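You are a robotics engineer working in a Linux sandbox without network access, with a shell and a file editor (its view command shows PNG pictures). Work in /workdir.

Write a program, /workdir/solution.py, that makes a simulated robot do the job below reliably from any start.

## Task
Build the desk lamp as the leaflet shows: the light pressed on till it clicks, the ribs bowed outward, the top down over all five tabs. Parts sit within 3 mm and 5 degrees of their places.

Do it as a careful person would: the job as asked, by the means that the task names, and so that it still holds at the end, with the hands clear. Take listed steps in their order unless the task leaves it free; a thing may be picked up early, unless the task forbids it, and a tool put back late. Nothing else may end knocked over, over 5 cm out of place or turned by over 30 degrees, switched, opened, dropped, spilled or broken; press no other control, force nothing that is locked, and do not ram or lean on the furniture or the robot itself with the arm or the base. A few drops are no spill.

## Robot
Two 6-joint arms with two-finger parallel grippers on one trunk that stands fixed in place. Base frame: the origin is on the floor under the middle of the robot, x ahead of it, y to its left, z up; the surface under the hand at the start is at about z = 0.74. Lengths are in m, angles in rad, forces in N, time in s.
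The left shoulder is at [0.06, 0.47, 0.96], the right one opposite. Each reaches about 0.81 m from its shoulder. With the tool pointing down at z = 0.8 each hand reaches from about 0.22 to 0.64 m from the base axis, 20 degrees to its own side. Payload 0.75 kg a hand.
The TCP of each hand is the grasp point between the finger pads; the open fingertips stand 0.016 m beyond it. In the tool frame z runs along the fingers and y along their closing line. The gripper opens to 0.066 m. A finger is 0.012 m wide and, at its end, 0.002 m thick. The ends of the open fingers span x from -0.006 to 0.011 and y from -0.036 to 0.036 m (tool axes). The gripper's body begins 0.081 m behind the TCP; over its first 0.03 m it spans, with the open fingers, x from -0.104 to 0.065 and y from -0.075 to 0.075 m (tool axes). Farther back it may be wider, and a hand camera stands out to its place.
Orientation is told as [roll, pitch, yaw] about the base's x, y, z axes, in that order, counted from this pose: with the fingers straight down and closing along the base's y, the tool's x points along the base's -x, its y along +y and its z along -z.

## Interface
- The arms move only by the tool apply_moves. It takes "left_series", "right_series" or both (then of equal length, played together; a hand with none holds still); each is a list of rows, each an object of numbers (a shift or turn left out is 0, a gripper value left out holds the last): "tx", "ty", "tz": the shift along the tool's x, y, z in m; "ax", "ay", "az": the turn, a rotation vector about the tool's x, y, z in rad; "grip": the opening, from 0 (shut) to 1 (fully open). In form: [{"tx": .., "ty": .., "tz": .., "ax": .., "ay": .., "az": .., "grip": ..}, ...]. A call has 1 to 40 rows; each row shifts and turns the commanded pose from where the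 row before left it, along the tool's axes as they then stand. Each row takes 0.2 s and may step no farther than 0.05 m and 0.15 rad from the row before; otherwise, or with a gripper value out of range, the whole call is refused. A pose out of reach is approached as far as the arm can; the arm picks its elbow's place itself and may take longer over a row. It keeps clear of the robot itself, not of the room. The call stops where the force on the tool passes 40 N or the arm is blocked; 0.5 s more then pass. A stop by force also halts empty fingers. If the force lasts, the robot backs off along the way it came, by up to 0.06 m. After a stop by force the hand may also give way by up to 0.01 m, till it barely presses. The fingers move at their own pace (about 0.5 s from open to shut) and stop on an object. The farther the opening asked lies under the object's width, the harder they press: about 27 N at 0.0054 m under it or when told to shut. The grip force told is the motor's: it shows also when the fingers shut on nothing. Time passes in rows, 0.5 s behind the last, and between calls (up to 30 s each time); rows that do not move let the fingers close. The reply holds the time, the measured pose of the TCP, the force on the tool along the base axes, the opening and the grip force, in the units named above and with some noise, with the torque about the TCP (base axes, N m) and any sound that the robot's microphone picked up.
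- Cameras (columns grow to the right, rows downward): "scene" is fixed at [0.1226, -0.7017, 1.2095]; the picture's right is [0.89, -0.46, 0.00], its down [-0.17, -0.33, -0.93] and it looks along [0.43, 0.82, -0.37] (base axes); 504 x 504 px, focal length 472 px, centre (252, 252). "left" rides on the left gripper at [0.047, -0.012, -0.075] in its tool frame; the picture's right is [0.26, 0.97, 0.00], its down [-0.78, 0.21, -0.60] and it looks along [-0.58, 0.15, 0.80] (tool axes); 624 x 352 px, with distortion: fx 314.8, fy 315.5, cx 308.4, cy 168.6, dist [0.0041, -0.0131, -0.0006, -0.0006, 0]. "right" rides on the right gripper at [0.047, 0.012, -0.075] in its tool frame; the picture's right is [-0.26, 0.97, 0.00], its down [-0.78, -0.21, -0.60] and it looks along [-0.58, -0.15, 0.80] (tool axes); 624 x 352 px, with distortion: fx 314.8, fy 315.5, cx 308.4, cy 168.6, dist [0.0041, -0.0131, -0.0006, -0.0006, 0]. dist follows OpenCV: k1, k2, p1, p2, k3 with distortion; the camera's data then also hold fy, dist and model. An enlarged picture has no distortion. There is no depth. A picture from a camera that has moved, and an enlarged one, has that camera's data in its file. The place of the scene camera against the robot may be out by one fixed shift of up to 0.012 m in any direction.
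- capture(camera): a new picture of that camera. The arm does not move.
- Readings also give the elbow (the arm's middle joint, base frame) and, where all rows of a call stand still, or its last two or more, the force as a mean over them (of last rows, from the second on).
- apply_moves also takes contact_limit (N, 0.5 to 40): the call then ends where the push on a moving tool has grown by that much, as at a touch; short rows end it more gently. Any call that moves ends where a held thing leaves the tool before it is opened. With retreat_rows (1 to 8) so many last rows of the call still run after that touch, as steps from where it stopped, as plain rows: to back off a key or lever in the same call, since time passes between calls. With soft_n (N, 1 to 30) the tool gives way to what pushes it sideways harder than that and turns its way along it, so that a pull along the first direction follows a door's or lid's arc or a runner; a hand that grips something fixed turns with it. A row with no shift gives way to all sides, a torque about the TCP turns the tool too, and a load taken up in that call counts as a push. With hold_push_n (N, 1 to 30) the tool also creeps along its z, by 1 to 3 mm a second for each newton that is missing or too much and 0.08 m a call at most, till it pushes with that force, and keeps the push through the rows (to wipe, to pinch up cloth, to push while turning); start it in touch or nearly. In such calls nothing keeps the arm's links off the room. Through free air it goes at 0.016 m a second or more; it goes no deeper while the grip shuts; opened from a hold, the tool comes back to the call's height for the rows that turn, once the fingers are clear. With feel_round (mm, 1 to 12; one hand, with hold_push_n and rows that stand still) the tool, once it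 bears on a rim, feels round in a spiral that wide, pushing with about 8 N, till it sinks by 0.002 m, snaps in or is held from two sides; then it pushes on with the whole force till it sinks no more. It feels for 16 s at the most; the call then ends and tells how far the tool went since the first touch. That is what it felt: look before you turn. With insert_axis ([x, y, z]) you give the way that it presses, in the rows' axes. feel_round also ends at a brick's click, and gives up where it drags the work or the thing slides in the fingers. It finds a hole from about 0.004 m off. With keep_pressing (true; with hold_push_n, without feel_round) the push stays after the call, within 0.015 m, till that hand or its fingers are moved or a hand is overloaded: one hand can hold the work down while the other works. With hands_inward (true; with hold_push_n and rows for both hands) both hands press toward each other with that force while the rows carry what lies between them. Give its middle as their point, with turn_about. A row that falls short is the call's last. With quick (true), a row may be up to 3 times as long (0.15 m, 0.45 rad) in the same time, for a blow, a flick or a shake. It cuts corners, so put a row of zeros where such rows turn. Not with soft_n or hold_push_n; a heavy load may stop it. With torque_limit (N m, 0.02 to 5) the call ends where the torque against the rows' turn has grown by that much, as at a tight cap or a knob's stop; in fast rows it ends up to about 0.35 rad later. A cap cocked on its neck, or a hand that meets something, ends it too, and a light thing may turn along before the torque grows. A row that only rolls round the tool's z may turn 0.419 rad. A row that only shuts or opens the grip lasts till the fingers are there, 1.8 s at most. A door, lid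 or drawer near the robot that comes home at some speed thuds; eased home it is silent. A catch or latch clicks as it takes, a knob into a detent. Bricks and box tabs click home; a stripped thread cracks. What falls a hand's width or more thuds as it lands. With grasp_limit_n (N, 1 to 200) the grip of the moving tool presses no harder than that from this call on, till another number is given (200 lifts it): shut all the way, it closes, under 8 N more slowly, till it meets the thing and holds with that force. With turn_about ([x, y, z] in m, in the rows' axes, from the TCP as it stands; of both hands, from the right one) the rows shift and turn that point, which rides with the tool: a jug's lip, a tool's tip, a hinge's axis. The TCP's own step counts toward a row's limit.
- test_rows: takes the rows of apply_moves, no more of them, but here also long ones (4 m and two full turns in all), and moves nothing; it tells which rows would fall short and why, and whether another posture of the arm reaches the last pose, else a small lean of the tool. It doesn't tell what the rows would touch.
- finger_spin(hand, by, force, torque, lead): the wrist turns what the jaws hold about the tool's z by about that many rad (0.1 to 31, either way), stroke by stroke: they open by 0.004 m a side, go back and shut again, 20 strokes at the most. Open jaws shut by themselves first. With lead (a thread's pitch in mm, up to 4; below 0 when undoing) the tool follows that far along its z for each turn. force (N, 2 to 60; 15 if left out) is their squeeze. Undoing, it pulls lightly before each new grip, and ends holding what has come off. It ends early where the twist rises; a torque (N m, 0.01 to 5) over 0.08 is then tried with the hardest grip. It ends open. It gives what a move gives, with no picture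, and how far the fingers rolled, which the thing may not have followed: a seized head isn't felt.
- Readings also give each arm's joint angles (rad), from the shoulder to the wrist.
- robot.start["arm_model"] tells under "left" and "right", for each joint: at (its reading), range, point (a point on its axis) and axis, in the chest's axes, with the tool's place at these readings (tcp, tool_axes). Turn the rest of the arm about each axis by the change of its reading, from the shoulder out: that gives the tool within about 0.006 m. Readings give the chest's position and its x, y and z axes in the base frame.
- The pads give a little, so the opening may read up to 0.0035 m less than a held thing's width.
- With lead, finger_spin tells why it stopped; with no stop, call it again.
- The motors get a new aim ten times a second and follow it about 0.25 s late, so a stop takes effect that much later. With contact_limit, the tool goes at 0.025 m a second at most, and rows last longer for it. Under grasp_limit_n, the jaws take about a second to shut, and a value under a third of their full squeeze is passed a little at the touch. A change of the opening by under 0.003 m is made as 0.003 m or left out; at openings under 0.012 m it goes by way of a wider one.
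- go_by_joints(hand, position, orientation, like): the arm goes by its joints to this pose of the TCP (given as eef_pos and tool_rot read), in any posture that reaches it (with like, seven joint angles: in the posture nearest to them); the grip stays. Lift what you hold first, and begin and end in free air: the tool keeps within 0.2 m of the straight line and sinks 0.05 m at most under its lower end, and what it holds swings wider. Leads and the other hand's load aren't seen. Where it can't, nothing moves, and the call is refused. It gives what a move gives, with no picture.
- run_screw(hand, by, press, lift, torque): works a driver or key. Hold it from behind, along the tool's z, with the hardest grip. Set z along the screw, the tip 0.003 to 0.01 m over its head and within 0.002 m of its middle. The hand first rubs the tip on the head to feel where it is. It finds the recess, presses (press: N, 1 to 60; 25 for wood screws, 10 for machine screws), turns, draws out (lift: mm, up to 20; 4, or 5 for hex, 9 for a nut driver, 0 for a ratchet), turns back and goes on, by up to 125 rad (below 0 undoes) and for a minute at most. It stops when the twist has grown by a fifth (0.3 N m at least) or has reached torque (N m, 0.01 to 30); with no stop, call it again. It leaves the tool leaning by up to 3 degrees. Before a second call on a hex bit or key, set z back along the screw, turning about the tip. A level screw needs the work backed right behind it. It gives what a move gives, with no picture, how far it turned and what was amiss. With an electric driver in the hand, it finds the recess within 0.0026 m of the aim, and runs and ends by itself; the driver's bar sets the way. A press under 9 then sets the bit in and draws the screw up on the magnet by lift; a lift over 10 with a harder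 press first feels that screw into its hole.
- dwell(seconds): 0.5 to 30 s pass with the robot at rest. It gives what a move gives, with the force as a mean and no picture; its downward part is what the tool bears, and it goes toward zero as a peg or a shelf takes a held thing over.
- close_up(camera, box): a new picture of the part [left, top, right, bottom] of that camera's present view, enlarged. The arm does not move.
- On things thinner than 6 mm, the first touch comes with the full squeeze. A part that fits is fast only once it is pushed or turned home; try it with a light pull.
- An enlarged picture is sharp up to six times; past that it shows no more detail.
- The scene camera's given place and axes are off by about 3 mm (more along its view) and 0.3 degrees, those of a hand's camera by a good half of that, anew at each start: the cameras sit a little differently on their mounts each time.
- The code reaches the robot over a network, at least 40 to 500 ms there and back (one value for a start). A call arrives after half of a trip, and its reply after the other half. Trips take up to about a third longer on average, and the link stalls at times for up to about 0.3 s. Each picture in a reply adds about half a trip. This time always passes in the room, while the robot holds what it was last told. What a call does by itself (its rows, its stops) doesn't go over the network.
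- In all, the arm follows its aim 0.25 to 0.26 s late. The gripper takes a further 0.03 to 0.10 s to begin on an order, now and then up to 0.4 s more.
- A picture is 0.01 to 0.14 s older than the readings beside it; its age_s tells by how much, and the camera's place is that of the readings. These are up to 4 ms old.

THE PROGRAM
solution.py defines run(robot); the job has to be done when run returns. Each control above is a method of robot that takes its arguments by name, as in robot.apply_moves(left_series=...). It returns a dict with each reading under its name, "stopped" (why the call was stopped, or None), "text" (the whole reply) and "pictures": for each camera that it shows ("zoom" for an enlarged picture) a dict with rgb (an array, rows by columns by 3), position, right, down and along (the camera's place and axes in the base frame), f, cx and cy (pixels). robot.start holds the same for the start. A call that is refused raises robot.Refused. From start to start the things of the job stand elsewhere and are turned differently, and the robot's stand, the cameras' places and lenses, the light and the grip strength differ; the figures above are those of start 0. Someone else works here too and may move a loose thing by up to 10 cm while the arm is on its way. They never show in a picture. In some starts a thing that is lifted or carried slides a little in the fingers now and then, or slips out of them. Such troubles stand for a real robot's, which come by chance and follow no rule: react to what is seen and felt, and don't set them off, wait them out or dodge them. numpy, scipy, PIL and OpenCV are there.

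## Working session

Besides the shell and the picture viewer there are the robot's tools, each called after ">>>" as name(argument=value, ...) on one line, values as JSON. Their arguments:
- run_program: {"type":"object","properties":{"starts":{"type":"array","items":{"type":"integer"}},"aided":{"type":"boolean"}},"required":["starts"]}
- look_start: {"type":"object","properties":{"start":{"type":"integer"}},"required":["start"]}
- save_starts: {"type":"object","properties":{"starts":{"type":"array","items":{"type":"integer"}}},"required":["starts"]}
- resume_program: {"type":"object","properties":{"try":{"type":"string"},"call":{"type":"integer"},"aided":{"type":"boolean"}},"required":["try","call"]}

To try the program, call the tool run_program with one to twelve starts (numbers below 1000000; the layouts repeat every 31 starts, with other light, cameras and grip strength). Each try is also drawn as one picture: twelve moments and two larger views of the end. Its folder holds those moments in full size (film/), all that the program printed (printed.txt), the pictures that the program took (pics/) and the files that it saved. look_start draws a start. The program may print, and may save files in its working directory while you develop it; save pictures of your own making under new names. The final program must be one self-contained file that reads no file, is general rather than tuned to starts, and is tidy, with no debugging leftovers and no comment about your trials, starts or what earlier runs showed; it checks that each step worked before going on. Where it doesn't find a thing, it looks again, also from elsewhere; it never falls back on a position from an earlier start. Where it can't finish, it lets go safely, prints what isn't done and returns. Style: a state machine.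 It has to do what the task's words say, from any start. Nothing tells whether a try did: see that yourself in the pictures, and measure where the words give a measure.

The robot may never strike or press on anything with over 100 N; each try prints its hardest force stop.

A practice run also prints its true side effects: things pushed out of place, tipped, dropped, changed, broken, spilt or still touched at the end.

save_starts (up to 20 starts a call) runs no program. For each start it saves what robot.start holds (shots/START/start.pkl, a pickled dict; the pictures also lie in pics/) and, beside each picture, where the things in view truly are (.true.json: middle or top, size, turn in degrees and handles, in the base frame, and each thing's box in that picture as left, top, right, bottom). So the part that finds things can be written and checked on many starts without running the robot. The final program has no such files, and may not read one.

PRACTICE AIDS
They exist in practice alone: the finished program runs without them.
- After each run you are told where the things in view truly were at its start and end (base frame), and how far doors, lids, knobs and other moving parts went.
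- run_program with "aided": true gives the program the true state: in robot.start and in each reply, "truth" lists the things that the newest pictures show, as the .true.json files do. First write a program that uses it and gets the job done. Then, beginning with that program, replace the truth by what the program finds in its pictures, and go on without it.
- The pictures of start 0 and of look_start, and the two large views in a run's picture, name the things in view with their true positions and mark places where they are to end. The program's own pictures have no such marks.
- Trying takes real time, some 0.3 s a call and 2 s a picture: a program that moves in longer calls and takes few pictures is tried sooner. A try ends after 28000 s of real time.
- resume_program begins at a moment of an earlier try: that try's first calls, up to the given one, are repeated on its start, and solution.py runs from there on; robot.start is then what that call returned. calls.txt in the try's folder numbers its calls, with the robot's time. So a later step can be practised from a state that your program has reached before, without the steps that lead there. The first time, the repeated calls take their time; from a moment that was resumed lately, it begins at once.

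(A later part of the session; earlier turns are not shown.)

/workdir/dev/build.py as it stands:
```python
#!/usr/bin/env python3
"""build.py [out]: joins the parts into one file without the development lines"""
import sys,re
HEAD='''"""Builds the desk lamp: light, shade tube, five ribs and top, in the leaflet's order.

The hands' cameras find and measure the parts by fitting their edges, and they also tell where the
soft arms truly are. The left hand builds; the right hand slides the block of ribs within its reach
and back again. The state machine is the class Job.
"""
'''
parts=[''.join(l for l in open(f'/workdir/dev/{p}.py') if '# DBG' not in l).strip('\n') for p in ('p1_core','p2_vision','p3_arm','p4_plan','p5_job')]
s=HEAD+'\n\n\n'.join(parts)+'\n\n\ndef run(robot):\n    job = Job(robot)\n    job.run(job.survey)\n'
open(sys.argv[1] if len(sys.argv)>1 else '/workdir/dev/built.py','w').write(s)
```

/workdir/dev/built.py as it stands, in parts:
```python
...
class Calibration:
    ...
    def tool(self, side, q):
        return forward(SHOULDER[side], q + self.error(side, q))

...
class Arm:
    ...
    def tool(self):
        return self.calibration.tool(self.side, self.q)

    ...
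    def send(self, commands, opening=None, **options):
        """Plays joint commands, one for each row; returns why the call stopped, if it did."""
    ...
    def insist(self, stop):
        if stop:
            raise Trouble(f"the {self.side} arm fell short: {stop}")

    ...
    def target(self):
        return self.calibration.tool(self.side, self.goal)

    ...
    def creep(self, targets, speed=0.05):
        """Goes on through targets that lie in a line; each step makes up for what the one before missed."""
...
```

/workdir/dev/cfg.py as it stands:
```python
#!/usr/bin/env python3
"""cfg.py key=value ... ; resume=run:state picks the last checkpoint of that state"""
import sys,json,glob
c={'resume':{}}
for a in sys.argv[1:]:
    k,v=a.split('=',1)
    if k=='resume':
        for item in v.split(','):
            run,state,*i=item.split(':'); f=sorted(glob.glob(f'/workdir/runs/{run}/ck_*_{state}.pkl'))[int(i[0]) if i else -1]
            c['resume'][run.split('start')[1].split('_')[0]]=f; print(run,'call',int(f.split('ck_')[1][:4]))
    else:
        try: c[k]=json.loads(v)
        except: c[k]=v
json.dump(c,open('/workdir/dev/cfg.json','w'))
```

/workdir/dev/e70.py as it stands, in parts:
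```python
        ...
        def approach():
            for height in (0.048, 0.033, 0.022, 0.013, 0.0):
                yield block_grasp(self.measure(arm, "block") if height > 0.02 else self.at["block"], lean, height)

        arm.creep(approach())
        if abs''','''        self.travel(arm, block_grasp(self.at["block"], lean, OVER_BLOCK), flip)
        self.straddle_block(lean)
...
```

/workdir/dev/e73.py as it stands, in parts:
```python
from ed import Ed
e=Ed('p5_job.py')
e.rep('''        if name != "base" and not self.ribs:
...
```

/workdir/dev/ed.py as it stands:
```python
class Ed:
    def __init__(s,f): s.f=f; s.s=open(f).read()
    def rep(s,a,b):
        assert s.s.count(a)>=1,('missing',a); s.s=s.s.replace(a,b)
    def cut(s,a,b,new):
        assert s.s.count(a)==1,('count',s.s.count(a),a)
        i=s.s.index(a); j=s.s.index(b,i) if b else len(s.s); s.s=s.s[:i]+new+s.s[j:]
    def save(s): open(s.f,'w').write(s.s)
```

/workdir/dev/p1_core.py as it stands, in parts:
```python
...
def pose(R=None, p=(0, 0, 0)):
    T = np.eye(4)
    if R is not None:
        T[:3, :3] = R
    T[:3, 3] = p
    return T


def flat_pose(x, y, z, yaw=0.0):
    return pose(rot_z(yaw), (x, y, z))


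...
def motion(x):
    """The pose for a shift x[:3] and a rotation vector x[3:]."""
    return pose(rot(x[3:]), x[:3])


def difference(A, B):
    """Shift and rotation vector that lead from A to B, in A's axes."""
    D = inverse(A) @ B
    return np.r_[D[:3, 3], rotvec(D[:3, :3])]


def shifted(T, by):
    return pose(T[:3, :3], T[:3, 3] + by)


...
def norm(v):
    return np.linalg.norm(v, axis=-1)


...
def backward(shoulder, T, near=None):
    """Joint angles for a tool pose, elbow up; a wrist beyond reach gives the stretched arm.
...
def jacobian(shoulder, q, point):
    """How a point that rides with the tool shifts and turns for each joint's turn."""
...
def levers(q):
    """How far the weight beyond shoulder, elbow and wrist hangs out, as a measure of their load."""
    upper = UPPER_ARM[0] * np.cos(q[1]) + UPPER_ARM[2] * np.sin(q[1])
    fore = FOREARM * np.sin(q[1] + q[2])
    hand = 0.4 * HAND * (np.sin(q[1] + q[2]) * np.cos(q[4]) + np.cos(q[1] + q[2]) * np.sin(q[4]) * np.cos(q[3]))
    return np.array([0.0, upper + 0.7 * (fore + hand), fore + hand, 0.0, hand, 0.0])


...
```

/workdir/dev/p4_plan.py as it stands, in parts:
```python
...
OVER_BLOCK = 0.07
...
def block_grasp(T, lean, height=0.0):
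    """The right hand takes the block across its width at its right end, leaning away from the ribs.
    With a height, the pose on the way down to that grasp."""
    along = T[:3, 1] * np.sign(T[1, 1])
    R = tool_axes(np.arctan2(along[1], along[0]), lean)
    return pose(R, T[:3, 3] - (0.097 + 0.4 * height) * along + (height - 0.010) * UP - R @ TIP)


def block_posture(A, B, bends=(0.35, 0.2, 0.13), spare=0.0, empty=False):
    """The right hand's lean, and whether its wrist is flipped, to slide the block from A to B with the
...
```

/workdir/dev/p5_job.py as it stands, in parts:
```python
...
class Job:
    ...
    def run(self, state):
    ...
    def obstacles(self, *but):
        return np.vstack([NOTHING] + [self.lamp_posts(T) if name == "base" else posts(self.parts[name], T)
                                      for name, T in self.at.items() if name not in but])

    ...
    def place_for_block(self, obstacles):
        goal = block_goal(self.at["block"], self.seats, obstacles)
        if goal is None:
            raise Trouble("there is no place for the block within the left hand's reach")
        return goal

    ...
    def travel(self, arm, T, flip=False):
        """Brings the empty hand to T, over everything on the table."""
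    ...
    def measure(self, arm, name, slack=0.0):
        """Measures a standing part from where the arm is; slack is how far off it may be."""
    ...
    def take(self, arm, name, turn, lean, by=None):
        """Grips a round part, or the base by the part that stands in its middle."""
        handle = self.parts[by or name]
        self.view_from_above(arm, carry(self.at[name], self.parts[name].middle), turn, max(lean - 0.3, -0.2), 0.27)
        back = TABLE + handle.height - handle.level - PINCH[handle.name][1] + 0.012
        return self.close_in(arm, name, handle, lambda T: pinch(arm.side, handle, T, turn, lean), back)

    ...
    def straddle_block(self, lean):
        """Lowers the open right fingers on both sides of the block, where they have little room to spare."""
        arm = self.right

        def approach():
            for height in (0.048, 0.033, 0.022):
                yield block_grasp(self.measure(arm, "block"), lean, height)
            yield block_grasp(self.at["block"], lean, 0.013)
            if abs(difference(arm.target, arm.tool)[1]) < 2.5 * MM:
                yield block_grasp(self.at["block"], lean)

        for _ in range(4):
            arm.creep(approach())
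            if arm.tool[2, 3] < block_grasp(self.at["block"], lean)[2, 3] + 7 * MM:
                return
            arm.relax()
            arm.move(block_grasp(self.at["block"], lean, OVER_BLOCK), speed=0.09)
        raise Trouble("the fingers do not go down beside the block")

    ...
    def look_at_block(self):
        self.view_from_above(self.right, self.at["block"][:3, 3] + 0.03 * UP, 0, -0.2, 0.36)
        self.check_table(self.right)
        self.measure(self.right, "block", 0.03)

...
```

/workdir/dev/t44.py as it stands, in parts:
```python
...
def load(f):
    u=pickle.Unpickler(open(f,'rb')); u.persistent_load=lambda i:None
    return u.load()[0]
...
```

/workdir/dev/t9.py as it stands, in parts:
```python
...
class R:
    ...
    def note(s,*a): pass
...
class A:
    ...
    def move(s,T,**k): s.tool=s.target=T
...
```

```bash
cd /workdir/dev; head -40 ../runs/060_start99/notes.txt | cut -c1-180; ./cfg.py resume=059_start96:take_rib:4; cat t60b.out
```

```text
88|156 resumed (np.float64(0.0022808652046685312), '/workdir/runs/059_start99/ck_0088_place_base.pkl') /workdir/runs/060_start99
88|156 == place_base real 0
92|163   measure base 0.792 [0.99 0.99] 205 d [0.32 -0.38 -1.08] tilt 0.225
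97|173    settle left [-0.2 -0.7 -2.0] [0.11 0.20 0.00] trim [0.0 -1.5 7.5 0.0 0.0 0.0]
98|173   measure base 0.286 [0.89] 168 d [-1.13 0.85 -0.62] tilt 0.274
99|176   at grasp [0.6 1.2 -2.2] [-0.23 0.18 -0.17]
100|177   gripped base 15.6 33.4
101|177   measure base 0.286 [0.74] 151 d [0.16 -0.09 -0.55] tilt 0.268
101|177   in hand base [4.9 0.2 20.8]
102|179   slid [-22.8 6.3 -0.7] 15.4
103|181   slid [-5.9 1.1 -0.6] 15.4
107|187 == decide real 56
107|187 == place_base real 56
112|194   measure base 1.000 [0.98 0.99] 217 d [1.12 -1.29 -0.22] tilt 0.128
117|204    settle left [0.7 1.0 -2.4] [-0.03 0.24 -0.05] trim [0.0 -1.0 10.4 0.0 0.0 0.0]
118|204   measure base 0.393 [0.89] 96 d [-0.78 0.49 -0.52] tilt 0.202
119|206   at grasp [0.27 -0.02 -0.31] [-0.03 0.11 -0.04]
120|207   gripped base 15.6 33.2
121|207   measure base 0.357 [0.90] 98 d [-0.18 0.14 -0.04] tilt 0.298
121|207   in hand base [2.5 0.1 18.3]
122|212   slid [-12.4 7.5 -0.9] 15.6
123|214   slid [-4.2 1.5 -0.8] 15.6
127|220 == decide real 113
127|220 == study_base real 113
131|226   sight left 0.982 0.981 255 d [2.2 -3.1 -1.6] tilt 0.158 rise 1.556
135|232   sight left 0.982 0.962 228 d [-0.50 0.14 -0.83] tilt 0.399 rise 1.893
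139|239   sight left 0.982 0.978 227 d [-0.45 -0.49 -0.45] tilt 0.466 rise 1.820
143|248   sight left 0.982 0.975 230 d [0.64 -0.62 0.07] tilt 0.175 rise 0.720
147|255   sight left 0.982 0.953 224 d [0.08 -0.28 -0.18] tilt 0.343 rise 0.918
147|255 == decide real 168
147|255 == take_part real 168
152|262   measure light 1.000 [0.99 1.00] 76 d [-0.75 0.27 0.82] tilt 0.054
157|272    settle left [4.9 -0.9 1.7] [0.20 0.45 0.13] trim [0.0 -0.3 5.4 0.0 0.0 0.0]
158|274    settle left [4.9 -1.3 0.2] [0.22 0.47 -0.23] trim [0.0 3.0 0.4 0.0 0.0 0.0]
159|274   measure light 0.958 [0.95 0.94] 75 d [-1.16 0.00 1.36] tilt 0.014
160|276   at grasp [3.2 -2.3 1.8] [0.17 0.68 0.05]
161|278   gripped light 47.5 32.9
162|278   measure light 0.917 [0.81 0.79] 57 d [-1.9 -1.0 1.6] tilt 0.257
162|278   in hand light [-0.3 -0.3 20.3]
162|278 == press_light real 201
059_start96 call 383
26,13 False base:l(0,0.3) light:l(0,0.5)> tube:l(0,0.65) [fell tube@[0.65 0.06]] FAIL the hands cannot get at the tube FAIL the hands cannot get at the tube 3s
1,29 False top:l(0,0.0)> base:l(0,0.3) [light@[0.65 0.01]] FAIL the hands cannot get at the light FAIL the hands cannot get at the light 5s
9,55 False tube:l(0,0.0)> [base@[ 0.65 -0.  ]] FAIL the hands cannot get at the base FAIL the hands cannot get at the base 12s
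7,56 None top:l(-0.6,0.0)> base:l(0,0.3) light:l(0,0.3)> light:l(0,0.0) [base@[0.41 0.33]] K FAIL the hands cannot get at the top top:l(-1.3,0.95)> K 4s
9,58 False tube:l(0,0.0)> [base@[0.64 0.01]] FAIL the hands cannot get at the base FAIL the hands cannot get at the base 9s
6,59 False [base@[0.62 0.01]] FAIL the hands cannot get at the base FAIL the hands cannot get at the base 5s
bad 5 of 1860
```

>>> resume_program(try="059_start96", call=383)

```text
start 96: the program ran to its end; ended at 1054 s after 113 calls; force stops 0; side effects: none; picture: runs/061_start96/film.png
truly, at the start (base frame, m): lamp base middle [0.416, 0.034, 0.756], turned 138.0 degrees; shade tube middle [0.576, 0.037, 0.795], turned -25.0 degrees; plywood rib middle [0.398, -0.123, 0.816], turned -169.0 degrees; plywood rib middle [0.407, -0.168, 0.816], turned -169.0 degrees; plywood rib middle [0.416, -0.213, 0.816], turned -169.0 degrees; plywood rib middle [0.425, -0.258, 0.816], turned -169.0 degrees; plywood rib middle [0.434, -0.303, 0.816], turned -169.0 degrees; lamp top middle [0.674, 0.299, 0.753], turned 114.0 degrees; puck light middle [0.487, 0.238, 0.753], turned 58.0 degrees; slotted block middle [0.422, -0.212, 0.75], turned -79.0 degrees
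truly, at the end (base frame, m): lamp base middle [0.42, 0.254, 0.756], turned 154.0 degrees; shade tube middle [0.42, 0.255, 0.82], turned -17.0 degrees; plywood rib middle [0.43, 0.2, 0.82], turned -80.0 degrees; plywood rib middle [0.372, 0.228, 0.82], turned -152.0 degrees; plywood rib middle [0.38, 0.292, 0.82], turned 136.0 degrees; plywood rib middle [0.444, 0.304, 0.82], turned 64.0 degrees; plywood rib middle [0.475, 0.247, 0.82], turned -8.0 degrees; lamp top middle [0.42, 0.254, 0.892], turned 11.0 degrees; slotted block middle [0.421, -0.207, 0.75], turned -79.0 degrees
The lamp is built.
```

```bash
cd /workdir/dev; head -28 ../runs/061_start96/notes.txt | cut -c1-180; ./cfg.py resume=059_start96:fetch_block:0 stop=take_rib
```

```text
383|811 resumed (np.float64(0.0032117199178926343), '/workdir/runs/059_start96/ck_0383_take_rib.pkl') /workdir/runs/061_start96
383|811 == take_rib real 0
386|816   measure block 0.782 [0.68 0.69] 196 d [1.3 -0.3 3.0] tilt 0.464
390|826    settle left [0.41 -0.72 0.21] [0.11 0.07 0.04] trim [0.0 -3.2 -3.1 0.0 0.0 0.0]
391|826   rib 0.714 35 [2.3 -0.6 -0.9] [4.5 0.2 0.5]
393|832    settle left [-0.30 0.08 -0.76] [0.03 -0.04 0.01] trim [0.0 -2.4 -2.7 0.0 0.0 0.0]
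394|832   rib 0.704 38 [-0.04 0.30 -0.23] [0.22 0.17 -0.27]
397|840    settle left [-0.75 -0.01 -1.22] [-0.02 -0.07 0.00] trim [0.0 -1.3 -1.8 0.0 0.0 0.0]
398|841   before [-0.6 -0.6 -1.3 2.5 -0.4 -2.0]
399|841   held coarse [8.1 8.1 1.4 3.9 -0.1] [0.5 -0.7 -1.6 -11.4 0.1 2.6]
400|841   held 0.972 [0.5 -0.7 -1.6 -9.0 0.1 6.9] tilt 4.3 []
401|850 == set_rib real 52
401|850   bring at 1.016
404|859   base here 0.970 32 [-0.1 0.1 -0.1 -0.9 -0.2 6.8]
404|859   held coarse [6.0 6.2 -1.5 0.8 -1.2] [1.1 0.1 -2.9 1.0 -15.0 0.1]
405|859   held 0.953 [1.3 0.8 -2.9 6.5 -14.0 -5.6] tilt 1.236 []
405|859   slot 0.937 74 [-0.3 -0.4 0.0 0.0 0.0 -4.3]
407|869    settle left [0.99 0.34 -0.30] [0.10 0.32 0.03] trim [0.0 -0.3 -3.1 0.0 0.0 0.0]
408|872    settle left [0.11 0.77 -0.59] [0.02 0.06 0.12] trim [0.0 1.1 -4.3 0.0 0.0 0.0]
409|874   sink 10.5 [0.6 0.1 9.6] [0.10 -0.08 0.14] [0.10 0.90 -0.40]
410|876   sink 6.5 [-0.1 -0.2 4.6] [-0.07 0.03 0.15] [0.40 0.00 -1.20]
411|879   sink -3.0 [1.43 0.96 0.03] [0.26 -0.37 0.11] [-0.6 1.1 4.0]
416|886   stands 0.932 [0.93 0.94 0.93] [-0.1 0.1 -2.0] [0.15 -0.10 -0.24]
416|886 == decide real 109
416|886 == take_part real 109
416|886   shift top left [555.0 350.0 746.0] (-0.9, 0.5)
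421|895   measure top 1.000 [0.88 0.89] 180 d [-7.7 -1.4 1.9] tilt 0.197
425|906    settle left [1.3 1.6 -0.0] [-0.36 0.21 -0.06] trim [0.0 0.8 -4.2 0.0 0.0 0.0]
059_start96 call 187
```

>>> resume_program(try="059_start96", call=187)

```text
start 96: the program ran to its end; ended at 415 s after 22 calls; force stops 0; side effects: none; picture: runs/062_start96/film.png
truly, at the start (base frame, m): lamp base middle [0.416, 0.034, 0.756], turned 138.0 degrees; shade tube middle [0.576, 0.037, 0.795], turned -25.0 degrees; plywood rib middle [0.398, -0.123, 0.816], turned -169.0 degrees; plywood rib middle [0.407, -0.168, 0.816], turned -169.0 degrees; plywood rib middle [0.416, -0.213, 0.816], turned -169.0 degrees; plywood rib middle [0.425, -0.258, 0.816], turned -169.0 degrees; plywood rib middle [0.434, -0.303, 0.816], turned -169.0 degrees; lamp top middle [0.674, 0.299, 0.753], turned 114.0 degrees; puck light middle [0.487, 0.238, 0.753], turned 58.0 degrees; slotted block middle [0.422, -0.212, 0.75], turned -79.0 degrees
truly, at the end (base frame, m): lamp base middle [0.42, 0.254, 0.756], turned 154.0 degrees; shade tube middle [0.42, 0.255, 0.82], turned -17.0 degrees; plywood rib middle [0.31, 0.168, 0.816], turned -169.0 degrees; plywood rib middle [0.318, 0.123, 0.816], turned -169.0 degrees; plywood rib middle [0.327, 0.078, 0.816], turned -169.0 degrees; plywood rib middle [0.336, 0.033, 0.816], turned -169.0 degrees; plywood rib middle [0.345, -0.012, 0.816], turned -169.0 degrees; lamp top middle [0.674, 0.299, 0.753], turned 114.0 degrees; puck light middle [0.42, 0.254, 0.778], turned 82.0 degrees; slotted block middle [0.334, 0.079, 0.75], turned -79.0 degrees; leaflet middle [0.784, -0.036, 0.873], turned -95.0 degrees
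```

```bash
cd /workdir/dev; cat ../runs/062_start96/notes.txt | cut -c1-150; cat > x70.py <<'E'
from p5_job import *
def experiment(job):
    arm=job.right; creep=arm.creep; n=[0]
    def bad(targets):
        n[0]+=1
        creep((T@pose(None,(0,(0.006 if n[0]==1 else -0.006)*(n[0]<3 and k>=2),0)) for k,T in enumerate(targets)))
    arm.creep=bad
    job.robot.checkpoint=lambda j,name: job.robot.note('==',name)
    job.run(job.fetch_block)
E
./cfg.py resume=059_start96:fetch_block:0 stop=take_rib x=x70
```

```text
187|370 resumed (np.float64(0.0027372115213907646), '/workdir/runs/059_start96/ck_0187_fetch_block.pkl') /workdir/runs/062_start96
187|370 == fetch_block real 0
192|377   measure block 0.825 [0.64 0.64] 378 d [-1.20 0.96 0.77] tilt 0.473
192|377   posture 0.800 False
195|385   measure block 0.526 [0.77 0.75] 68 d [0.1 -2.2 0.4] tilt 0.628
196|389    creep right [2.9 2.2 1.8]
197|389   measure block 0.559 [0.72 0.72] 75 d [0.07 -0.11 0.08] tilt 0.668
198|392    creep right [-0.84 -1.21 -1.14]
199|392   measure block 0.589 [0.68 0.66] 70 d [-0.17 -0.01 0.32] tilt 0.633
200|395    creep right [-0.6 -2.9 -0.3]
201|397    creep right [0.57 0.34 -0.20]
202|400    creep right [-1.36 -0.39 -0.71]
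204|407   slid block [-3.0 1.2 0.4] [0.19 0.15 -0.23] 59.5
209|414   measure block 0.529 [0.75 0.75] 69 d [0.08 -0.15 0.67] tilt 0.531
209|414 == decide real 56
209|414 == take_rib real 56
059_start96 call 187
```

>>> resume_program(try="059_start96", call=187)

```text
start 96: the program ran to its end; ended at 551 s after 90 calls; force stops 0; side effects: none; picture: runs/063_start96/film.png
truly, at the start (base frame, m): lamp base middle [0.416, 0.034, 0.756], turned 138.0 degrees; shade tube middle [0.576, 0.037, 0.795], turned -25.0 degrees; plywood rib middle [0.398, -0.123, 0.816], turned -169.0 degrees; plywood rib middle [0.407, -0.168, 0.816], turned -169.0 degrees; plywood rib middle [0.416, -0.213, 0.816], turned -169.0 degrees; plywood rib middle [0.425, -0.258, 0.816], turned -169.0 degrees; plywood rib middle [0.434, -0.303, 0.816], turned -169.0 degrees; lamp top middle [0.674, 0.299, 0.753], turned 114.0 degrees; puck light middle [0.487, 0.238, 0.753], turned 58.0 degrees; slotted block middle [0.422, -0.212, 0.75], turned -79.0 degrees
truly, at the end (base frame, m): lamp base middle [0.42, 0.254, 0.756], turned 154.0 degrees; shade tube middle [0.42, 0.255, 0.82], turned -17.0 degrees; plywood rib middle [0.31, 0.168, 0.816], turned -170.0 degrees; plywood rib middle [0.318, 0.123, 0.816], turned -170.0 degrees; plywood rib middle [0.327, 0.077, 0.816], turned -169.0 degrees; plywood rib middle [0.335, 0.032, 0.816], turned -169.0 degrees; plywood rib middle [0.344, -0.013, 0.816], turned -169.0 degrees; lamp top middle [0.674, 0.299, 0.753], turned 114.0 degrees; slotted block middle [0.333, 0.079, 0.75], turned -80.0 degrees; leaflet middle [0.784, -0.036, 0.873], turned -95.0 degrees
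fetch_block: the fingers do not go down beside the block
```

```bash
cd /workdir/dev; grep -v "spotted\|sight" ../runs/063_start96/notes.txt | cut -c1-150; python3 - <<'E'
import pickle,numpy as np
np.set_printoptions(precision=4,suppress=True,linewidth=200)
L,V=pickle.load(open('/workdir/runs/063_start96/log.pkl','rb'))
for n,name,k,r,tag in L:
    if n<=236 and name=='apply_moves' and 'right_series' in k:
        print(n,np.array(r['right_eef_pos']),np.array(r['right_wrist_force']))
E
```

```text
187|370 resumed (np.float64(0.0029375313778455454), '/workdir/runs/059_start96/ck_0187_fetch_block.pkl') /workdir/runs/063_start96
187|370 == fetch_block
192|377   measure block 0.817 [0.64 0.64] 376 d [-0.86 0.76 0.96] tilt 0.506
192|377   posture 0.800 False
195|385   measure block 0.545 [0.74 0.74] 66 d [-1.3 -2.2 0.5] tilt 0.392
196|389    creep right [2.2 1.4 1.2]
197|389   measure block 0.569 [0.71 0.76] 78 d [1.17 -0.28 0.16] tilt 0.669
198|392    creep right [-0.9 -1.7 -0.8]
199|392   measure block 0.579 [0.62 0.63] 65 d [-0.15 -0.14 0.13] tilt 0.625
200|396    creep right [-0.6 2.4 0.9]
201|398    creep right [1.0 -3.1 -1.1]
204|402   measure block 0.511 [0.73 0.79] 67 d [-0.18 0.47 -0.06] tilt 0.658
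205|405    creep right [2.2 2.5 1.5]
206|405   measure block 0.577 [0.81 0.82] 83 d [-0.77 -0.28 -0.12] tilt 0.565
207|409    creep right [-1.09 -0.46 -0.71]
208|409   measure block 0.563 [0.82 0.83] 84 d [0.36 -0.19 0.16] tilt 0.721
209|412    creep right [-0.3 -2.3 -1.0]
210|414    creep right [-1.6 -2.8 -0.5]
213|418   measure block 0.511 [0.73 0.72] 65 d [0.17 0.29 0.29] tilt 0.631
214|422    creep right [3.9 3.1 2.6]
215|422   measure block 0.565 [0.77 0.75] 81 d [0.09 0.05 0.12] tilt 0.671
216|425    creep right [-2.3 0.3 -0.9]
217|425   measure block 0.563 [0.66 0.66] 66 d [-0.88 -0.16 -0.44] tilt 0.559
218|428    creep right [1.08 -0.50 -0.55]
219|430    creep right [-0.5 -2.8 -0.4]
222|434   measure block 0.508 [0.72 0.72] 63 d [0.76 0.45 0.48] tilt 0.596
223|438    creep right [3.0 2.0 1.5]
224|438   measure block 0.577 [0.75 0.74] 79 d [0.07 -0.43 0.36] tilt 0.666
225|441    creep right [-0.23 0.24 0.51]
226|441   measure block 0.581 [0.67 0.64] 67 d [0.01 -0.06 0.09] tilt 0.655
227|444    creep right [0.44 0.15 0.00]
228|446    creep right [-0.9 -3.3 -2.3]
230|450 !! TROUBLE fetch_block the fingers do not go down beside the block
230|450 == recover
236|460 == survey
255|489 == decide
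255|489 == fetch_block
260|512   measure block 0.817 [0.66 0.65] 390 d [0.05 -0.17 1.04] tilt 0.492
260|512   posture 0.800 False
263|520   measure block 0.534 [0.75 0.77] 68 d [0.6 -2.0 0.3] tilt 0.642
264|524    creep right [3.2 1.8 2.3]
265|524   measure block 0.557 [0.72 0.73] 77 d [-0.26 0.22 -0.00] tilt 0.665
266|527    creep right [-0.85 0.29 -1.23]
267|527   measure block 0.559 [0.74 0.71] 75 d [0.34 -0.55 -0.22] tilt 0.774
268|530    creep right [-0.7 -3.8 -1.4]
269|532    creep right [-1.0 -2.2 -1.4]
270|534    creep right [-0.5 1.5 1.5]
272|543   slid block [-3.3 1.9 0.1] [0.26 0.26 -0.39] 59.5
277|550   measure block 0.529 [0.68 0.00] 63 d [-0.82 -0.60 0.40] tilt 0.291
277|550 == decide
277|550 == take_rib
194 [ 0.4459 -0.342   0.8259] [1.1 0.4 0. ]
196 [ 0.4417 -0.3369  0.8041] [-1.6 -0.2  0.1]
198 [ 0.4442 -0.3301  0.7924] [ 0.5  0.7 -0.4]
200 [ 0.4326 -0.327   0.7799] [-1.4  0.7  0.6]
201 [ 0.4377 -0.3249  0.7711] [-0.2 -0.4 -0.2]
202 [ 0.4376 -0.325   0.771 ] [ 0.2  0.1 -0.9]
203 [ 0.4452 -0.3448  0.8286] [-0.2  0.  -0.1]
205 [ 0.4406 -0.337   0.8034] [-1.6  0.  -0.4]
207 [ 0.4412 -0.3302  0.7922] [-2.7  0.1  0.6]
209 [ 0.4488 -0.3252  0.7812] [-0.6  1.  -0.1]
210 [ 0.4481 -0.3203  0.7725] [1.8 0.7 2.6]
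211 [ 0.4476 -0.3204  0.7726] [-0.1  0.   1.6]
212 [ 0.4434 -0.3449  0.827 ] [ 0.4 -0.5 -1. ]
214 [ 0.44   -0.3377  0.8017] [-0.3  0.7 -1.5]
216 [ 0.4411 -0.3295  0.7934] [-1.2  0.1  0.6]
218 [ 0.4402 -0.3273  0.7792] [-1.3  0.2 -0.3]
219 [ 0.4415 -0.3221  0.7717] [-0.7 -0.6 -0.8]
220 [ 0.4415 -0.3222  0.7716] [-0.5  0.4 -0.2]
221 [ 0.4445 -0.3442  0.8272] [3.1 0.  0.2]
223 [ 0.4411 -0.3373  0.8033] [-0.4 -0.4 -0.9]
225 [ 0.4413 -0.33    0.7912] [-0.1 -0.4  0.2]
227 [ 0.4404 -0.3266  0.7798] [-0.3  0.4 -0.4]
228 [ 0.4432 -0.3231  0.7733] [ 1.   0.1 -0.7]
229 [ 0.443  -0.3233  0.7733] [-0.6  0.7 -0.7]
230 [ 0.4452 -0.3459  0.8277] [ 0.7 -0.8 -0.2]
232 [ 0.4448 -0.3463  0.8272] [0.  0.  0.3]
233 [ 0.4448 -0.3463  0.8272] [-0.2  1.1 -0.3]
234 [ 0.4512 -0.374   0.8539] [ 0.2 -0.3 -0.8]
235 [ 0.4522 -0.3737  0.9797] [ 1.  -0.8  0.4]
236 [ 0.4522 -0.3737  0.9797] [1.3 0.  0.3]
```

```bash
cd /workdir/dev; python3 - <<'E'
import pickle,numpy as np,sys
from p5_job import *
np.set_printoptions(precision=1,suppress=True,linewidth=220)
L,V=pickle.load(open('/workdir/runs/063_start96/log.pkl','rb'))
u=pickle.Unpickler(open('/workdir/runs/059_start96/ck_0187_fetch_block.pkl','rb')); u.persistent_load=lambda i:None
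job=u.load()[0]; arm=job.right
cmd=None
for n,name,k,r,tag in L:
    if name=='go_by_joints' and k['hand']=='right':
        cmd=pose(Rotation.from_euler('xyz',k['orientation']).as_matrix()@DOWNWARD,k['position'])
    if name=='apply_moves' and 'right_series' in k and cmd is not None:
        for row in k['right_series']: cmd=cmd@motion(np.array([row.get(x,0) for x in ("tx","ty","tz","ax","ay","az")]))
        if 212<=n<=229 or 262<=n<=270:
            arm.take(r); qc=backward(arm.shoulder,cmd,arm.q)
            print(n,'q',arm.q*1000,'cmd-q',(qc-arm.q+arm.SAG*levers(arm.q))*1000)
print(jacobian(arm.shoulder,arm.q,arm.tool[:3,3])[:3].T@arm.tool[:3,1]*1000)
E
```

```text
212 q [  -26.3   528.8  1852.6   840.   1137.1 -2367.5] cmd-q [-1.9  2.6 -7.4  0.9  7.5  1.7]
214 q [   -8.1   585.8  1862.2   869.2  1088.9 -2408.6] cmd-q [ 1.5 -5.8 -8.5  3.5  7.8  4.9]
216 q [    9.5   608.3  1861.7   898.6  1064.7 -2430.8] cmd-q [ -0.3   1.5 -12.5   1.7   7.8   4.6]
218 q [   15.    643.9  1860.1   916.3  1041.7 -2455.5] cmd-q [  2.5  -0.6 -10.2   2.2   6.8   5.5]
219 q [   28.4   664.5  1853.1   930.8  1023.7 -2470.3] cmd-q [ 0.7 -1.8 -1.7  2.9  7.6  5.5]
220 q [   28.3   664.8  1852.7   930.1  1023.9 -2470.8] cmd-q [ 0.1 -0.3  0.4  0.7 -0.2  0.5]
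221 q [  -24.6   531.6  1846.4   839.3  1139.9 -2367.3] cmd-q [-3.6 -3.   4.6  3.9  1.6  0.3]
223 q [   -7.7   583.6  1859.6   870.3  1090.9 -2403.7] cmd-q [ 1.9 -4.2 -5.4  2.7  5.4  0.6]
225 q [    9.1   615.5  1856.5   894.7  1065.6 -2429. ] cmd-q [ 0.3 -4.1 -5.7  3.5  6.2 -0.9]
227 q [   17.    643.2  1858.    914.6  1043.4 -2450.5] cmd-q [ 1.2 -4.7 -6.2  3.2  6.5 -1.9]
228 q [   25.4   662.5  1848.9   929.3  1027.1 -2474.9] cmd-q [ 2.4 -1.7  1.3  3.3  6.1  4.9]
229 q [   25.5   662.   1849.1   926.9  1027.  -2473.1] cmd-q [-0.2  0.6 -0.1  2.4  0.2 -1.7]
262 q [  -20.5   540.4  1837.4   835.5  1146.6 -2364.6] cmd-q [-1.8 -6.3  2.7  5.  -0.8  1.6]
264 q [   -7.7   588.4  1854.5   867.4  1094.3 -2404.3] cmd-q [ 0.6 -8.1 -0.7  5.6  2.   1.1]
266 q [    7.8   609.6  1861.1   895.1  1062.7 -2428.8] cmd-q [ 0.6 -1.8 -4.3  7.3  4.1 -1.2]
268 q [   16.1   644.5  1848.    919.9  1043.2 -2451.9] cmd-q [ 1.5 -1.7  3.   0.7  5.4 -0.6]
269 q [   25.3   665.   1848.2   927.8  1030.7 -2471.3] cmd-q [ 2.  -0.4  9.1  1.   2.8  3.4]
270 q [   42.4   698.   1857.1   951.3   999.6 -2495.4] cmd-q [-2.   1.1  2.8 -0.1  8.1  8. ]
[  77.8  195.7  384.6 -126.2  127.7   -3. ]
```

```bash
cd /workdir/dev; cat > x71.py <<'E'
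from p5_job import *
import pickle
def creep2(self, targets, speed=0.05, share=0.5, dead=0.0012):
    leads = np.array([self.FRICTION * 0, self.FRICTION, -self.FRICTION])
    for T in targets:
        way = self.leg(self.q, T, speed)
        self.goal, change = way[-1], way[-1] - way[0]
        sides = (np.sign(change) * (abs(change) > dead)).astype(int)
        lead = leads[sides, np.arange(6)]
        self.insist(self.send([self.aim(q) + lead for q in [*way[1:], self.goal]] + [self.aim(self.goal) + leads[0]]))
        miss = np.clip(self.goal - self.q, -0.01, 0.01) * abs(sides)
        leads += share * miss
        leads[sides, np.arange(6)] += (1 - share) * miss
def experiment(job):
    arm=job.right; job.look_at_block(); goal=job.place_for_block(job.obstacles("block")) if job.seats else job.block_home
    lean,flip=block_posture(job.at['block'],goal); rng=np.random.default_rng(0); out={}
    B=shifted(job.at['block'],0.03*UP)
    job.travel(arm, block_grasp(B, lean, OVER_BLOCK), flip)
    for rep in range(5):
        for name,f in (('old',lambda t:Arm.creep(arm,t)),('new',lambda t:creep2(arm,t)),('new0',lambda t:creep2(arm,t,share=1.0))):
            misses=[]
            def approach():
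                for h in (0.048,0.033,0.022,0.013,0.0):
                    if h>0.02: C=B@flat_pose(*rng.normal(0,0.5*MM,2),0)
                    T=block_grasp(C,lean,h); yield T
                    misses.append(difference(T,arm.tool)[:3]/MM)
            f(approach()); out.setdefault(name,[]).append(misses)
            arm.move(block_grasp(B, lean, OVER_BLOCK),speed=0.09)
    np.set_printoptions(precision=1,suppress=True,linewidth=200)
    for name,m in out.items(): m=np.array(m); print(name,'rms y',np.sqrt((m[:,:,1]**2).mean(0)),'max y',abs(m[:,:,1]).max(0),'rms xz last',np.sqrt((m[:,-1,::2]**2).mean(0)))
E
./cfg.py resume=059_start96:fetch_block:0 x=x71
```

```text
059_start96 call 187
```

>>> resume_program(try="059_start96", call=187)

```text
start 96: the program ran to its end; ended at 596 s after 97 calls; force stops 0; side effects: none; picture: runs/064_start96/film.png
truly, at the start (base frame, m): lamp base middle [0.416, 0.034, 0.756], turned 138.0 degrees; shade tube middle [0.576, 0.037, 0.795], turned -25.0 degrees; plywood rib middle [0.398, -0.123, 0.816], turned -169.0 degrees; plywood rib middle [0.407, -0.168, 0.816], turned -169.0 degrees; plywood rib middle [0.416, -0.213, 0.816], turned -169.0 degrees; plywood rib middle [0.425, -0.258, 0.816], turned -169.0 degrees; plywood rib middle [0.434, -0.303, 0.816], turned -169.0 degrees; lamp top middle [0.674, 0.299, 0.753], turned 114.0 degrees; puck light middle [0.487, 0.238, 0.753], turned 58.0 degrees; slotted block middle [0.422, -0.212, 0.75], turned -79.0 degrees
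truly, at the end (base frame, m): lamp base middle [0.42, 0.254, 0.756], turned 154.0 degrees; shade tube middle [0.42, 0.255, 0.82], turned -17.0 degrees; plywood rib middle [0.398, -0.122, 0.816], turned -169.0 degrees; plywood rib middle [0.407, -0.167, 0.816], turned -169.0 degrees; plywood rib middle [0.416, -0.213, 0.816], turned -169.0 degrees; plywood rib middle [0.425, -0.258, 0.816], turned -169.0 degrees; plywood rib middle [0.432, -0.298, 0.816], turned -169.0 degrees; lamp top middle [0.674, 0.299, 0.753], turned 114.0 degrees; puck light middle [0.42, 0.254, 0.778], turned 82.0 degrees; slotted block middle [0.422, -0.211, 0.75], turned -79.0 degrees; leaflet middle [0.784, -0.036, 0.873], turned -95.0 degrees
old rms y [1.7 0.5 2.5 2.1 0.5] max y [1.9 1.1 4.3 2.8 0.7] rms xz last [0.5 0.6]
new rms y [1.6 0.9 1.1 1.7 1.1] max y [2.  1.5 2.1 3.  1.9] rms xz last [0.9 0.4]
new0 rms y [1.9 0.6 1.2 0.7 1.9] max y [2.9 0.8 2.6 1.1 4.1] rms xz last [1.3 0.9]
```

```bash
cd /workdir/dev; cat > e74.py <<'E'
from ed import Ed
e=Ed('p5_job.py')
e.rep('''            for height in (0.048, 0.033, 0.022):
                yield block_grasp(self.measure(arm, "block"), lean, height)
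            yield block_grasp(self.at["block"], lean, 0.013)
            if abs(difference(arm.target, arm.tool)[1]) < 2.5 * MM:
                yield block_grasp(self.at["block"], lean)

        for _ in range(4):
''','''            for height in (0.048, 0.033, 0.022, 0.013, 0.0):
                yield block_grasp(self.measure(arm, "block") if height > 0.02 else self.at["block"], lean, height)

        for _ in range(3):
''')
e.rep('''            if arm.tool[2, 3] < block_grasp(self.at["block"], lean)[2, 3] + 7 * MM:''','''            if arm.tool[2, 3] < arm.target[2, 3] + 7 * MM:''')
e.save()
E
python3 e74.py; ./cfg.py resume=059_start96:fetch_block:0 stop=take_rib x=x70
```

```text
059_start96 call 187
```

>>> resume_program(try="059_start96", call=187)

```text
start 96: the program ran to its end; ended at 415 s after 22 calls; force stops 0; side effects: none; picture: runs/065_start96/film.png
truly, at the start (base frame, m): lamp base middle [0.416, 0.034, 0.756], turned 138.0 degrees; shade tube middle [0.576, 0.037, 0.795], turned -25.0 degrees; plywood rib middle [0.398, -0.123, 0.816], turned -169.0 degrees; plywood rib middle [0.407, -0.168, 0.816], turned -169.0 degrees; plywood rib middle [0.416, -0.213, 0.816], turned -169.0 degrees; plywood rib middle [0.425, -0.258, 0.816], turned -169.0 degrees; plywood rib middle [0.434, -0.303, 0.816], turned -169.0 degrees; lamp top middle [0.674, 0.299, 0.753], turned 114.0 degrees; puck light middle [0.487, 0.238, 0.753], turned 58.0 degrees; slotted block middle [0.422, -0.212, 0.75], turned -79.0 degrees
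truly, at the end (base frame, m): lamp base middle [0.42, 0.254, 0.756], turned 154.0 degrees; shade tube middle [0.42, 0.255, 0.82], turned -17.0 degrees; plywood rib middle [0.306, 0.168, 0.816], turned -170.0 degrees; plywood rib middle [0.314, 0.123, 0.816], turned -169.0 degrees; plywood rib middle [0.323, 0.078, 0.816], turned -169.0 degrees; plywood rib middle [0.331, 0.033, 0.816], turned -170.0 degrees; plywood rib middle [0.34, -0.013, 0.816], turned -169.0 degrees; lamp top middle [0.674, 0.299, 0.753], turned 114.0 degrees; puck light middle [0.42, 0.254, 0.778], turned 82.0 degrees; slotted block middle [0.33, 0.079, 0.75], turned -79.0 degrees; leaflet middle [0.784, -0.036, 0.873], turned -95.0 degrees
```

```bash
cd /workdir/dev; grep -v "spotted\|sight" ../runs/065_start96/notes.txt | cut -c1-150; python3 - <<'E'
import pickle,numpy as np
np.set_printoptions(precision=4,suppress=True,linewidth=200)
L,V=pickle.load(open('/workdir/runs/065_start96/log.pkl','rb'))
print([(n,np.array(r['right_wrist_force']).round(0).tolist()) for n,name,k,r,tag in L if name=='apply_moves' and 'right_series' in k and np.linalg.norm(r['right_wrist_force'])>4])
E
```

```text
187|370 resumed (np.float64(0.0029375313778455454), '/workdir/runs/059_start96/ck_0187_fetch_block.pkl') /workdir/runs/065_start96
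187|370 == fetch_block
192|377   measure block 0.815 [0.61 0.61] 358 d [-0.92 1.12 0.73] tilt 0.548
192|377   posture 0.800 False
195|385   measure block 0.527 [0.78 0.77] 68 d [-0.7 -2.6 0.1] tilt 0.587
196|388    creep right [2.2 2.0 1.1]
197|388   measure block 0.569 [0.72 0.73] 76 d [0.18 -0.12 0.17] tilt 0.620
198|392    creep right [-0.51 -1.18 -1.06]
199|392   measure block 0.565 [0.70 0.68] 71 d [0.08 0.07 0.28] tilt 0.568
200|395    creep right [0.08 1.36 0.95]
201|397    creep right [0.1 -2.9 -0.2]
202|399    creep right [-0.09 -1.03 -1.31]
204|407   slid block [-3.4 1.3 0.3] [0.15 0.34 -0.14] 59.5
209|414   measure block 0.547 [0.75 0.77] 71 d [-4.6 -0.3 0.7] tilt 0.643
209|414 == decide
209|414 == take_rib
[]
```

```bash
cd /workdir/dev; sed -i 's/(0.006 if n\[0\]==1 else -0.006)/(-0.007 if n[0]==1 else 0.012)/' x70.py; cat x70.py | grep 0.007
```

```text
        creep((T@pose(None,(0,(-0.007 if n[0]==1 else 0.012)*(n[0]<3 and k>=2),0)) for k,T in enumerate(targets)))
```

>>> resume_program(try="059_start96", call=187)

```text
start 96: the program ran to its end; ended at 432 s after 32 calls; force stops 0; side effects: none; picture: runs/066_start96/film.png
truly, at the start (base frame, m): lamp base middle [0.416, 0.034, 0.756], turned 138.0 degrees; shade tube middle [0.576, 0.037, 0.795], turned -25.0 degrees; plywood rib middle [0.398, -0.123, 0.816], turned -169.0 degrees; plywood rib middle [0.407, -0.168, 0.816], turned -169.0 degrees; plywood rib middle [0.416, -0.213, 0.816], turned -169.0 degrees; plywood rib middle [0.425, -0.258, 0.816], turned -169.0 degrees; plywood rib middle [0.434, -0.303, 0.816], turned -169.0 degrees; lamp top middle [0.674, 0.299, 0.753], turned 114.0 degrees; puck light middle [0.487, 0.238, 0.753], turned 58.0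 degrees; slotted block middle [0.422, -0.212, 0.75], turned -79.0 degrees
truly, at the end (base frame, m): lamp base middle [0.42, 0.254, 0.756], turned 154.0 degrees; shade tube middle [0.42, 0.255, 0.82], turned -17.0 degrees; plywood rib middle [0.31, 0.164, 0.816], turned -172.0 degrees; plywood rib middle [0.317, 0.118, 0.816], turned -172.0 degrees; plywood rib middle [0.323, 0.073, 0.816], turned -172.0 degrees; plywood rib middle [0.33, 0.027, 0.816], turned -172.0 degrees; plywood rib middle [0.336, -0.013, 0.816], turned -172.0 degrees; lamp top middle [0.674, 0.299, 0.753], turned 114.0 degrees; puck light middle [0.42, 0.254, 0.778], turned 82.0 degrees; slotted block middle [0.33, 0.074, 0.75], turned -82.0 degrees; leaflet middle [0.784, -0.036, 0.873], turned -95.0 degrees
```

```bash
cd /workdir/dev; grep -v "spotted\|sight" ../runs/066_start96/notes.txt | cut -c1-150; python3 - <<'E'
import pickle,numpy as np
np.set_printoptions(precision=4,suppress=True,linewidth=200)
L,V=pickle.load(open('/workdir/runs/066_start96/log.pkl','rb'))
print([(n,np.array(r['right_wrist_force']).round(0).tolist()) for n,name,k,r,tag in L if name=='apply_moves' and 'right_series' in k and np.linalg.norm(r['right_wrist_force'])>4])
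E
```

```text
187|370 resumed (np.float64(0.0029375313778455454), '/workdir/runs/059_start96/ck_0187_fetch_block.pkl') /workdir/runs/066_start96
187|370 == fetch_block
192|377   measure block 0.832 [0.62 0.62] 365 d [-1.14 0.85 1.15] tilt 0.486
192|377   posture 0.800 False
195|385   measure block 0.518 [0.76 0.74] 65 d [-0.2 -2.3 0.3] tilt 0.625
196|388    creep right [2.8 1.8 1.5]
197|388   measure block 0.571 [0.73 0.71] 76 d [-0.15 -0.00 0.23] tilt 0.619
198|391    creep right [-0.73 0.26 0.12]
199|391   measure block 0.561 [0.66 0.66] 66 d [0.17 -0.22 0.00] tilt 0.634
200|394    creep right [-0.3 -3.2 -1.3]
201|396    creep right [-1.25 -0.96 -0.68]
202|398    creep right [-10.1 -7.9 -9.8]
205|402   measure block 0.548 [0.62 0.66] 63 d [-0.7 4.9 -1.3] tilt 1.462
206|406    creep right [1.8 2.0 -0.2]
207|406   measure block 0.563 [0.52 0.53] 56 d [3.5 -0.2 -2.5] tilt 1.529
208|409    creep right [0.81 0.19 0.61]
209|409   measure block 0.534 [0.53 0.43] 52 d [-3.8 0.6 0.3] tilt 0.913
210|412    creep right [0.84 0.59 1.47]
211|414    creep right [-1.1 -2.9 -1.7]
212|416    creep right [0.10 -0.89 0.11]
214|424   slid block [-4.0 1.6 0.5] [0.22 0.33 -0.42] 59.8
219|432   measure block 0.549 [0.00 0.67] 59 d [-5.7 -1.5 -1.0] tilt 0.914
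219|432 == decide
219|432 == take_rib
[(202, [2.0, -1.0, 17.0])]
```

```bash
cd /workdir/dev; ./cfg.py resume=059_start101:press_light:0 stop=set_round; grep -A25 "TROUBLE press_light" ../runs/059_start101/notes.txt | cut -c1-150 | head -30
```

```text
059_start101 call 139
142|232 !! TROUBLE press_light the base is not where it was
142|232 == recover real 463
142|232   bring at 0.809
154|251 == survey real 483
168|265   spotted base 1.000 [463.0 152.4 765.0]
171|269   sight left 1.000 0.896 233 d [-0.58 -0.25 0.23] tilt 0.196 rise 0.345
174|274   sight left 1.000 0.884 199 d [-0.09 -0.32 0.11] tilt 0.311 rise 0.848
174|274   spotted block 0.875 [560.0 -274.0 760.0]
174|274   spotted light 1.000 [328.2 301.4 740.0]
174|274   spotted top 1.000 [517.7 367.3 746.0]
174|274   spotted tube 0.422 [298.5 176.3 740.0]
178|300   tube True (0.9027777777777778, 130)
178|300 == decide real 572
178|300 == place_base real 572
183|306   measure base 1.000 [0.90 0.89] 213 d [0.12 -0.39 0.11] tilt 0.127
188|316    settle left [-0.77 -0.76 -0.33] [-0.08 -0.21 0.14] trim [0.00 -0.31 -1.31 0.00 0.00 0.00]
189|316   measure base 0.500 [0.91 0.90] 102 d [0.09 -1.05 0.14] tilt 0.117
190|319   at grasp [-0.58 -0.23 0.15] [-0.07 -0.02 0.00]
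191|320   gripped base 15.5 32.7
192|320   measure base 0.446 [0.96 0.99] 79 d [-1.07 0.39 0.17] tilt 0.085
192|320   in hand base [4.4 -0.2 16.4]
193|323   slid [-8.6 1.3 0.3] 15.5
194|325   slid [-4.9 2.5 0.4] 15.5
198|330 == decide real 615
198|330 == study_base real 615
202|336   sight left 1.000 0.927 241 d [1.8 0.4 -0.1] tilt 0.054 rise 0.030
```

>>> resume_program(try="059_start101", call=139)

```text
start 101: the program ran to its end; ended at 412 s after 120 calls; force stops 0; side effects: lamp shade is still touched; picture: runs/067_start101/film.png
truly, at the start (base frame, m): lamp base middle [0.407, -0.032, 0.756], turned -63.0 degrees; shade tube middle [0.353, 0.183, 0.795], turned -128.0 degrees; plywood rib middle [0.56, -0.181, 0.816], turned 175.0 degrees; plywood rib middle [0.556, -0.227, 0.816], turned 175.0 degrees; plywood rib middle [0.553, -0.273, 0.816], turned 175.0 degrees; plywood rib middle [0.549, -0.318, 0.816], turned 175.0 degrees; plywood rib middle [0.545, -0.364, 0.816], turned 175.0 degrees; lamp top middle [0.509, 0.365, 0.753], turned 125.0 degrees; puck light middle [0.464, 0.155, 0.753], turned -118.0 degrees; slotted block middle [0.559, -0.273, 0.75], turned -95.0 degrees; leaflet middle [0.761, 0.048, 0.873], turned -95.0 degrees
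truly, at the end (base frame, m): lamp base middle [0.434, 0.239, 0.756], turned -69.0 degrees; shade tube middle [0.299, 0.178, 0.796], turned -133.0 degrees; plywood rib middle [0.56, -0.181, 0.816], turned 175.0 degrees; plywood rib middle [0.556, -0.227, 0.816], turned 175.0 degrees; plywood rib middle [0.553, -0.273, 0.816], turned 175.0 degrees; plywood rib middle [0.549, -0.318, 0.816], turned 175.0 degrees; plywood rib middle [0.545, -0.364, 0.816], turned 175.0 degrees; lamp top middle [0.509, 0.365, 0.753], turned 125.0 degrees; puck light middle [0.434, 0.239, 0.778], turned -111.0 degrees; slotted block middle [0.559, -0.273, 0.75], turned -95.0 degrees
press_light: the base is not where it was
```

```bash
cd /workdir/dev; grep -v "sight\|settle" ../runs/067_start101/notes.txt | cut -c1-150 | head -60
```

```text
139|227 resumed (np.float64(0.0037525153732908753), '/workdir/runs/059_start101/ck_0139_press_light.pkl') /workdir/runs/067_start101
139|227 == press_light real 0
139|227   bring at 0.803
142|232   base here 0.000 0 [0.00 0.00 0.00 0.00 0.00 0.00]
142|232 !! TROUBLE press_light the base is not where it was
142|232 == recover real 8
142|232   bring at 0.808
154|251 == survey real 30
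168|265   spotted base 1.000 [463.0 153.0 765.0]
174|273   spotted block 0.884 [561.0 -274.0 760.0]
174|273   spotted light 1.000 [356.7 452.5 740.0]
174|273   spotted top 1.000 [520.0 366.0 746.0]
174|273   spotted tube 0.422 [298.6 176.6 740.0]
178|290   tube True (0.9652777777777778, 139)
178|290 == decide real 86
178|290 == place_base real 86
183|296   measure base 1.000 [0.91 0.92] 216 d [-0.22 -0.70 -0.16] tilt 0.174
189|306   measure base 0.500 [0.92 0.96] 107 d [-0.54 -0.76 0.01] tilt 0.105
190|308   at grasp [-0.46 -0.21 -0.39] [0.02 0.02 -0.12]
191|309   gripped base 15.5 32.7
192|309   measure base 0.446 [0.96 0.93] 78 d [0.11 -0.18 0.11] tilt 0.086
192|309   in hand base [4.5 -0.2 16.5]
193|312   slid [-6.9 1.1 0.4] 15.5
194|314   slid [-2.9 1.4 0.6] 15.5
198|320 == decide real 122
198|320 == study_base real 122
218|351 == decide real 158
218|351 == take_part real 158
223|358   measure light 1.000 [0.92 0.88] 70 d [-0.5 -2.3 -0.5] tilt 0.066
229|367   measure light 0.958 [0.99 0.99] 79 d [-0.10 -1.49 0.80] tilt 0.074
230|370   at grasp [3.1 -0.8 1.9] [-0.01 0.68 0.18]
231|371   gripped light 47.4 33.3
232|371   measure light 0.875 [0.74 0.77] 54 d [-0.03 -0.51 1.33] tilt 0.273
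232|371   in hand light [0.7 -0.3 20.3]
232|371 == press_light real 180
232|371   bring at 0.793
235|377   base here 0.942 49 [-1.1 -0.2 0.1 1.9 -3.2 -4.0]
235|377   held 0.757 53 [0.4 0.0 -0.3 2.2 -14.3 -0.1]
239|385   sink 3.0 [0.5 0.2 6.4] [0.02 -0.02 0.01] [-3.5 2.1 2.9]
240|386   push 8 [0.5 0.3 6.0] [-2.4 1.5 8.9]
241|388   push 12 [0.3 0.2 4.4] [-1.0 0.4 11.2]
242|389   >> None | heard: snap
242|389   push 16 [0.27 0.07 0.25] [0.7 -0.4 12.4]
246|394 == decide real 209
246|394 == take_part real 209
251|400   measure tube 0.750 [0.82 0.96] 138 d [1.7 -0.8 2.0] tilt 0.433
256|407   measure tube 0.469 [0.93 0.93] 96 d [-0.8 -0.1 2.2] tilt 0.268
257|410   at grasp [1.3 0.1 1.6] [-0.02 0.11 -0.07]
258|411   gripped tube 55.1 10.3
259|411   measure tube 0.516 [0.79 0.75] 95 d [-0.2 0.7 2.2] tilt 0.393
259|411   in hand tube [1.9 -0.2 102.5]
259|411 == set_round real 229
```

```bash
cd /workdir/dev; ./cfg.py; ./build.py; python3 lint.py; cat cfg.json
```

```text
137 5 1955
{"resume": {}}
```

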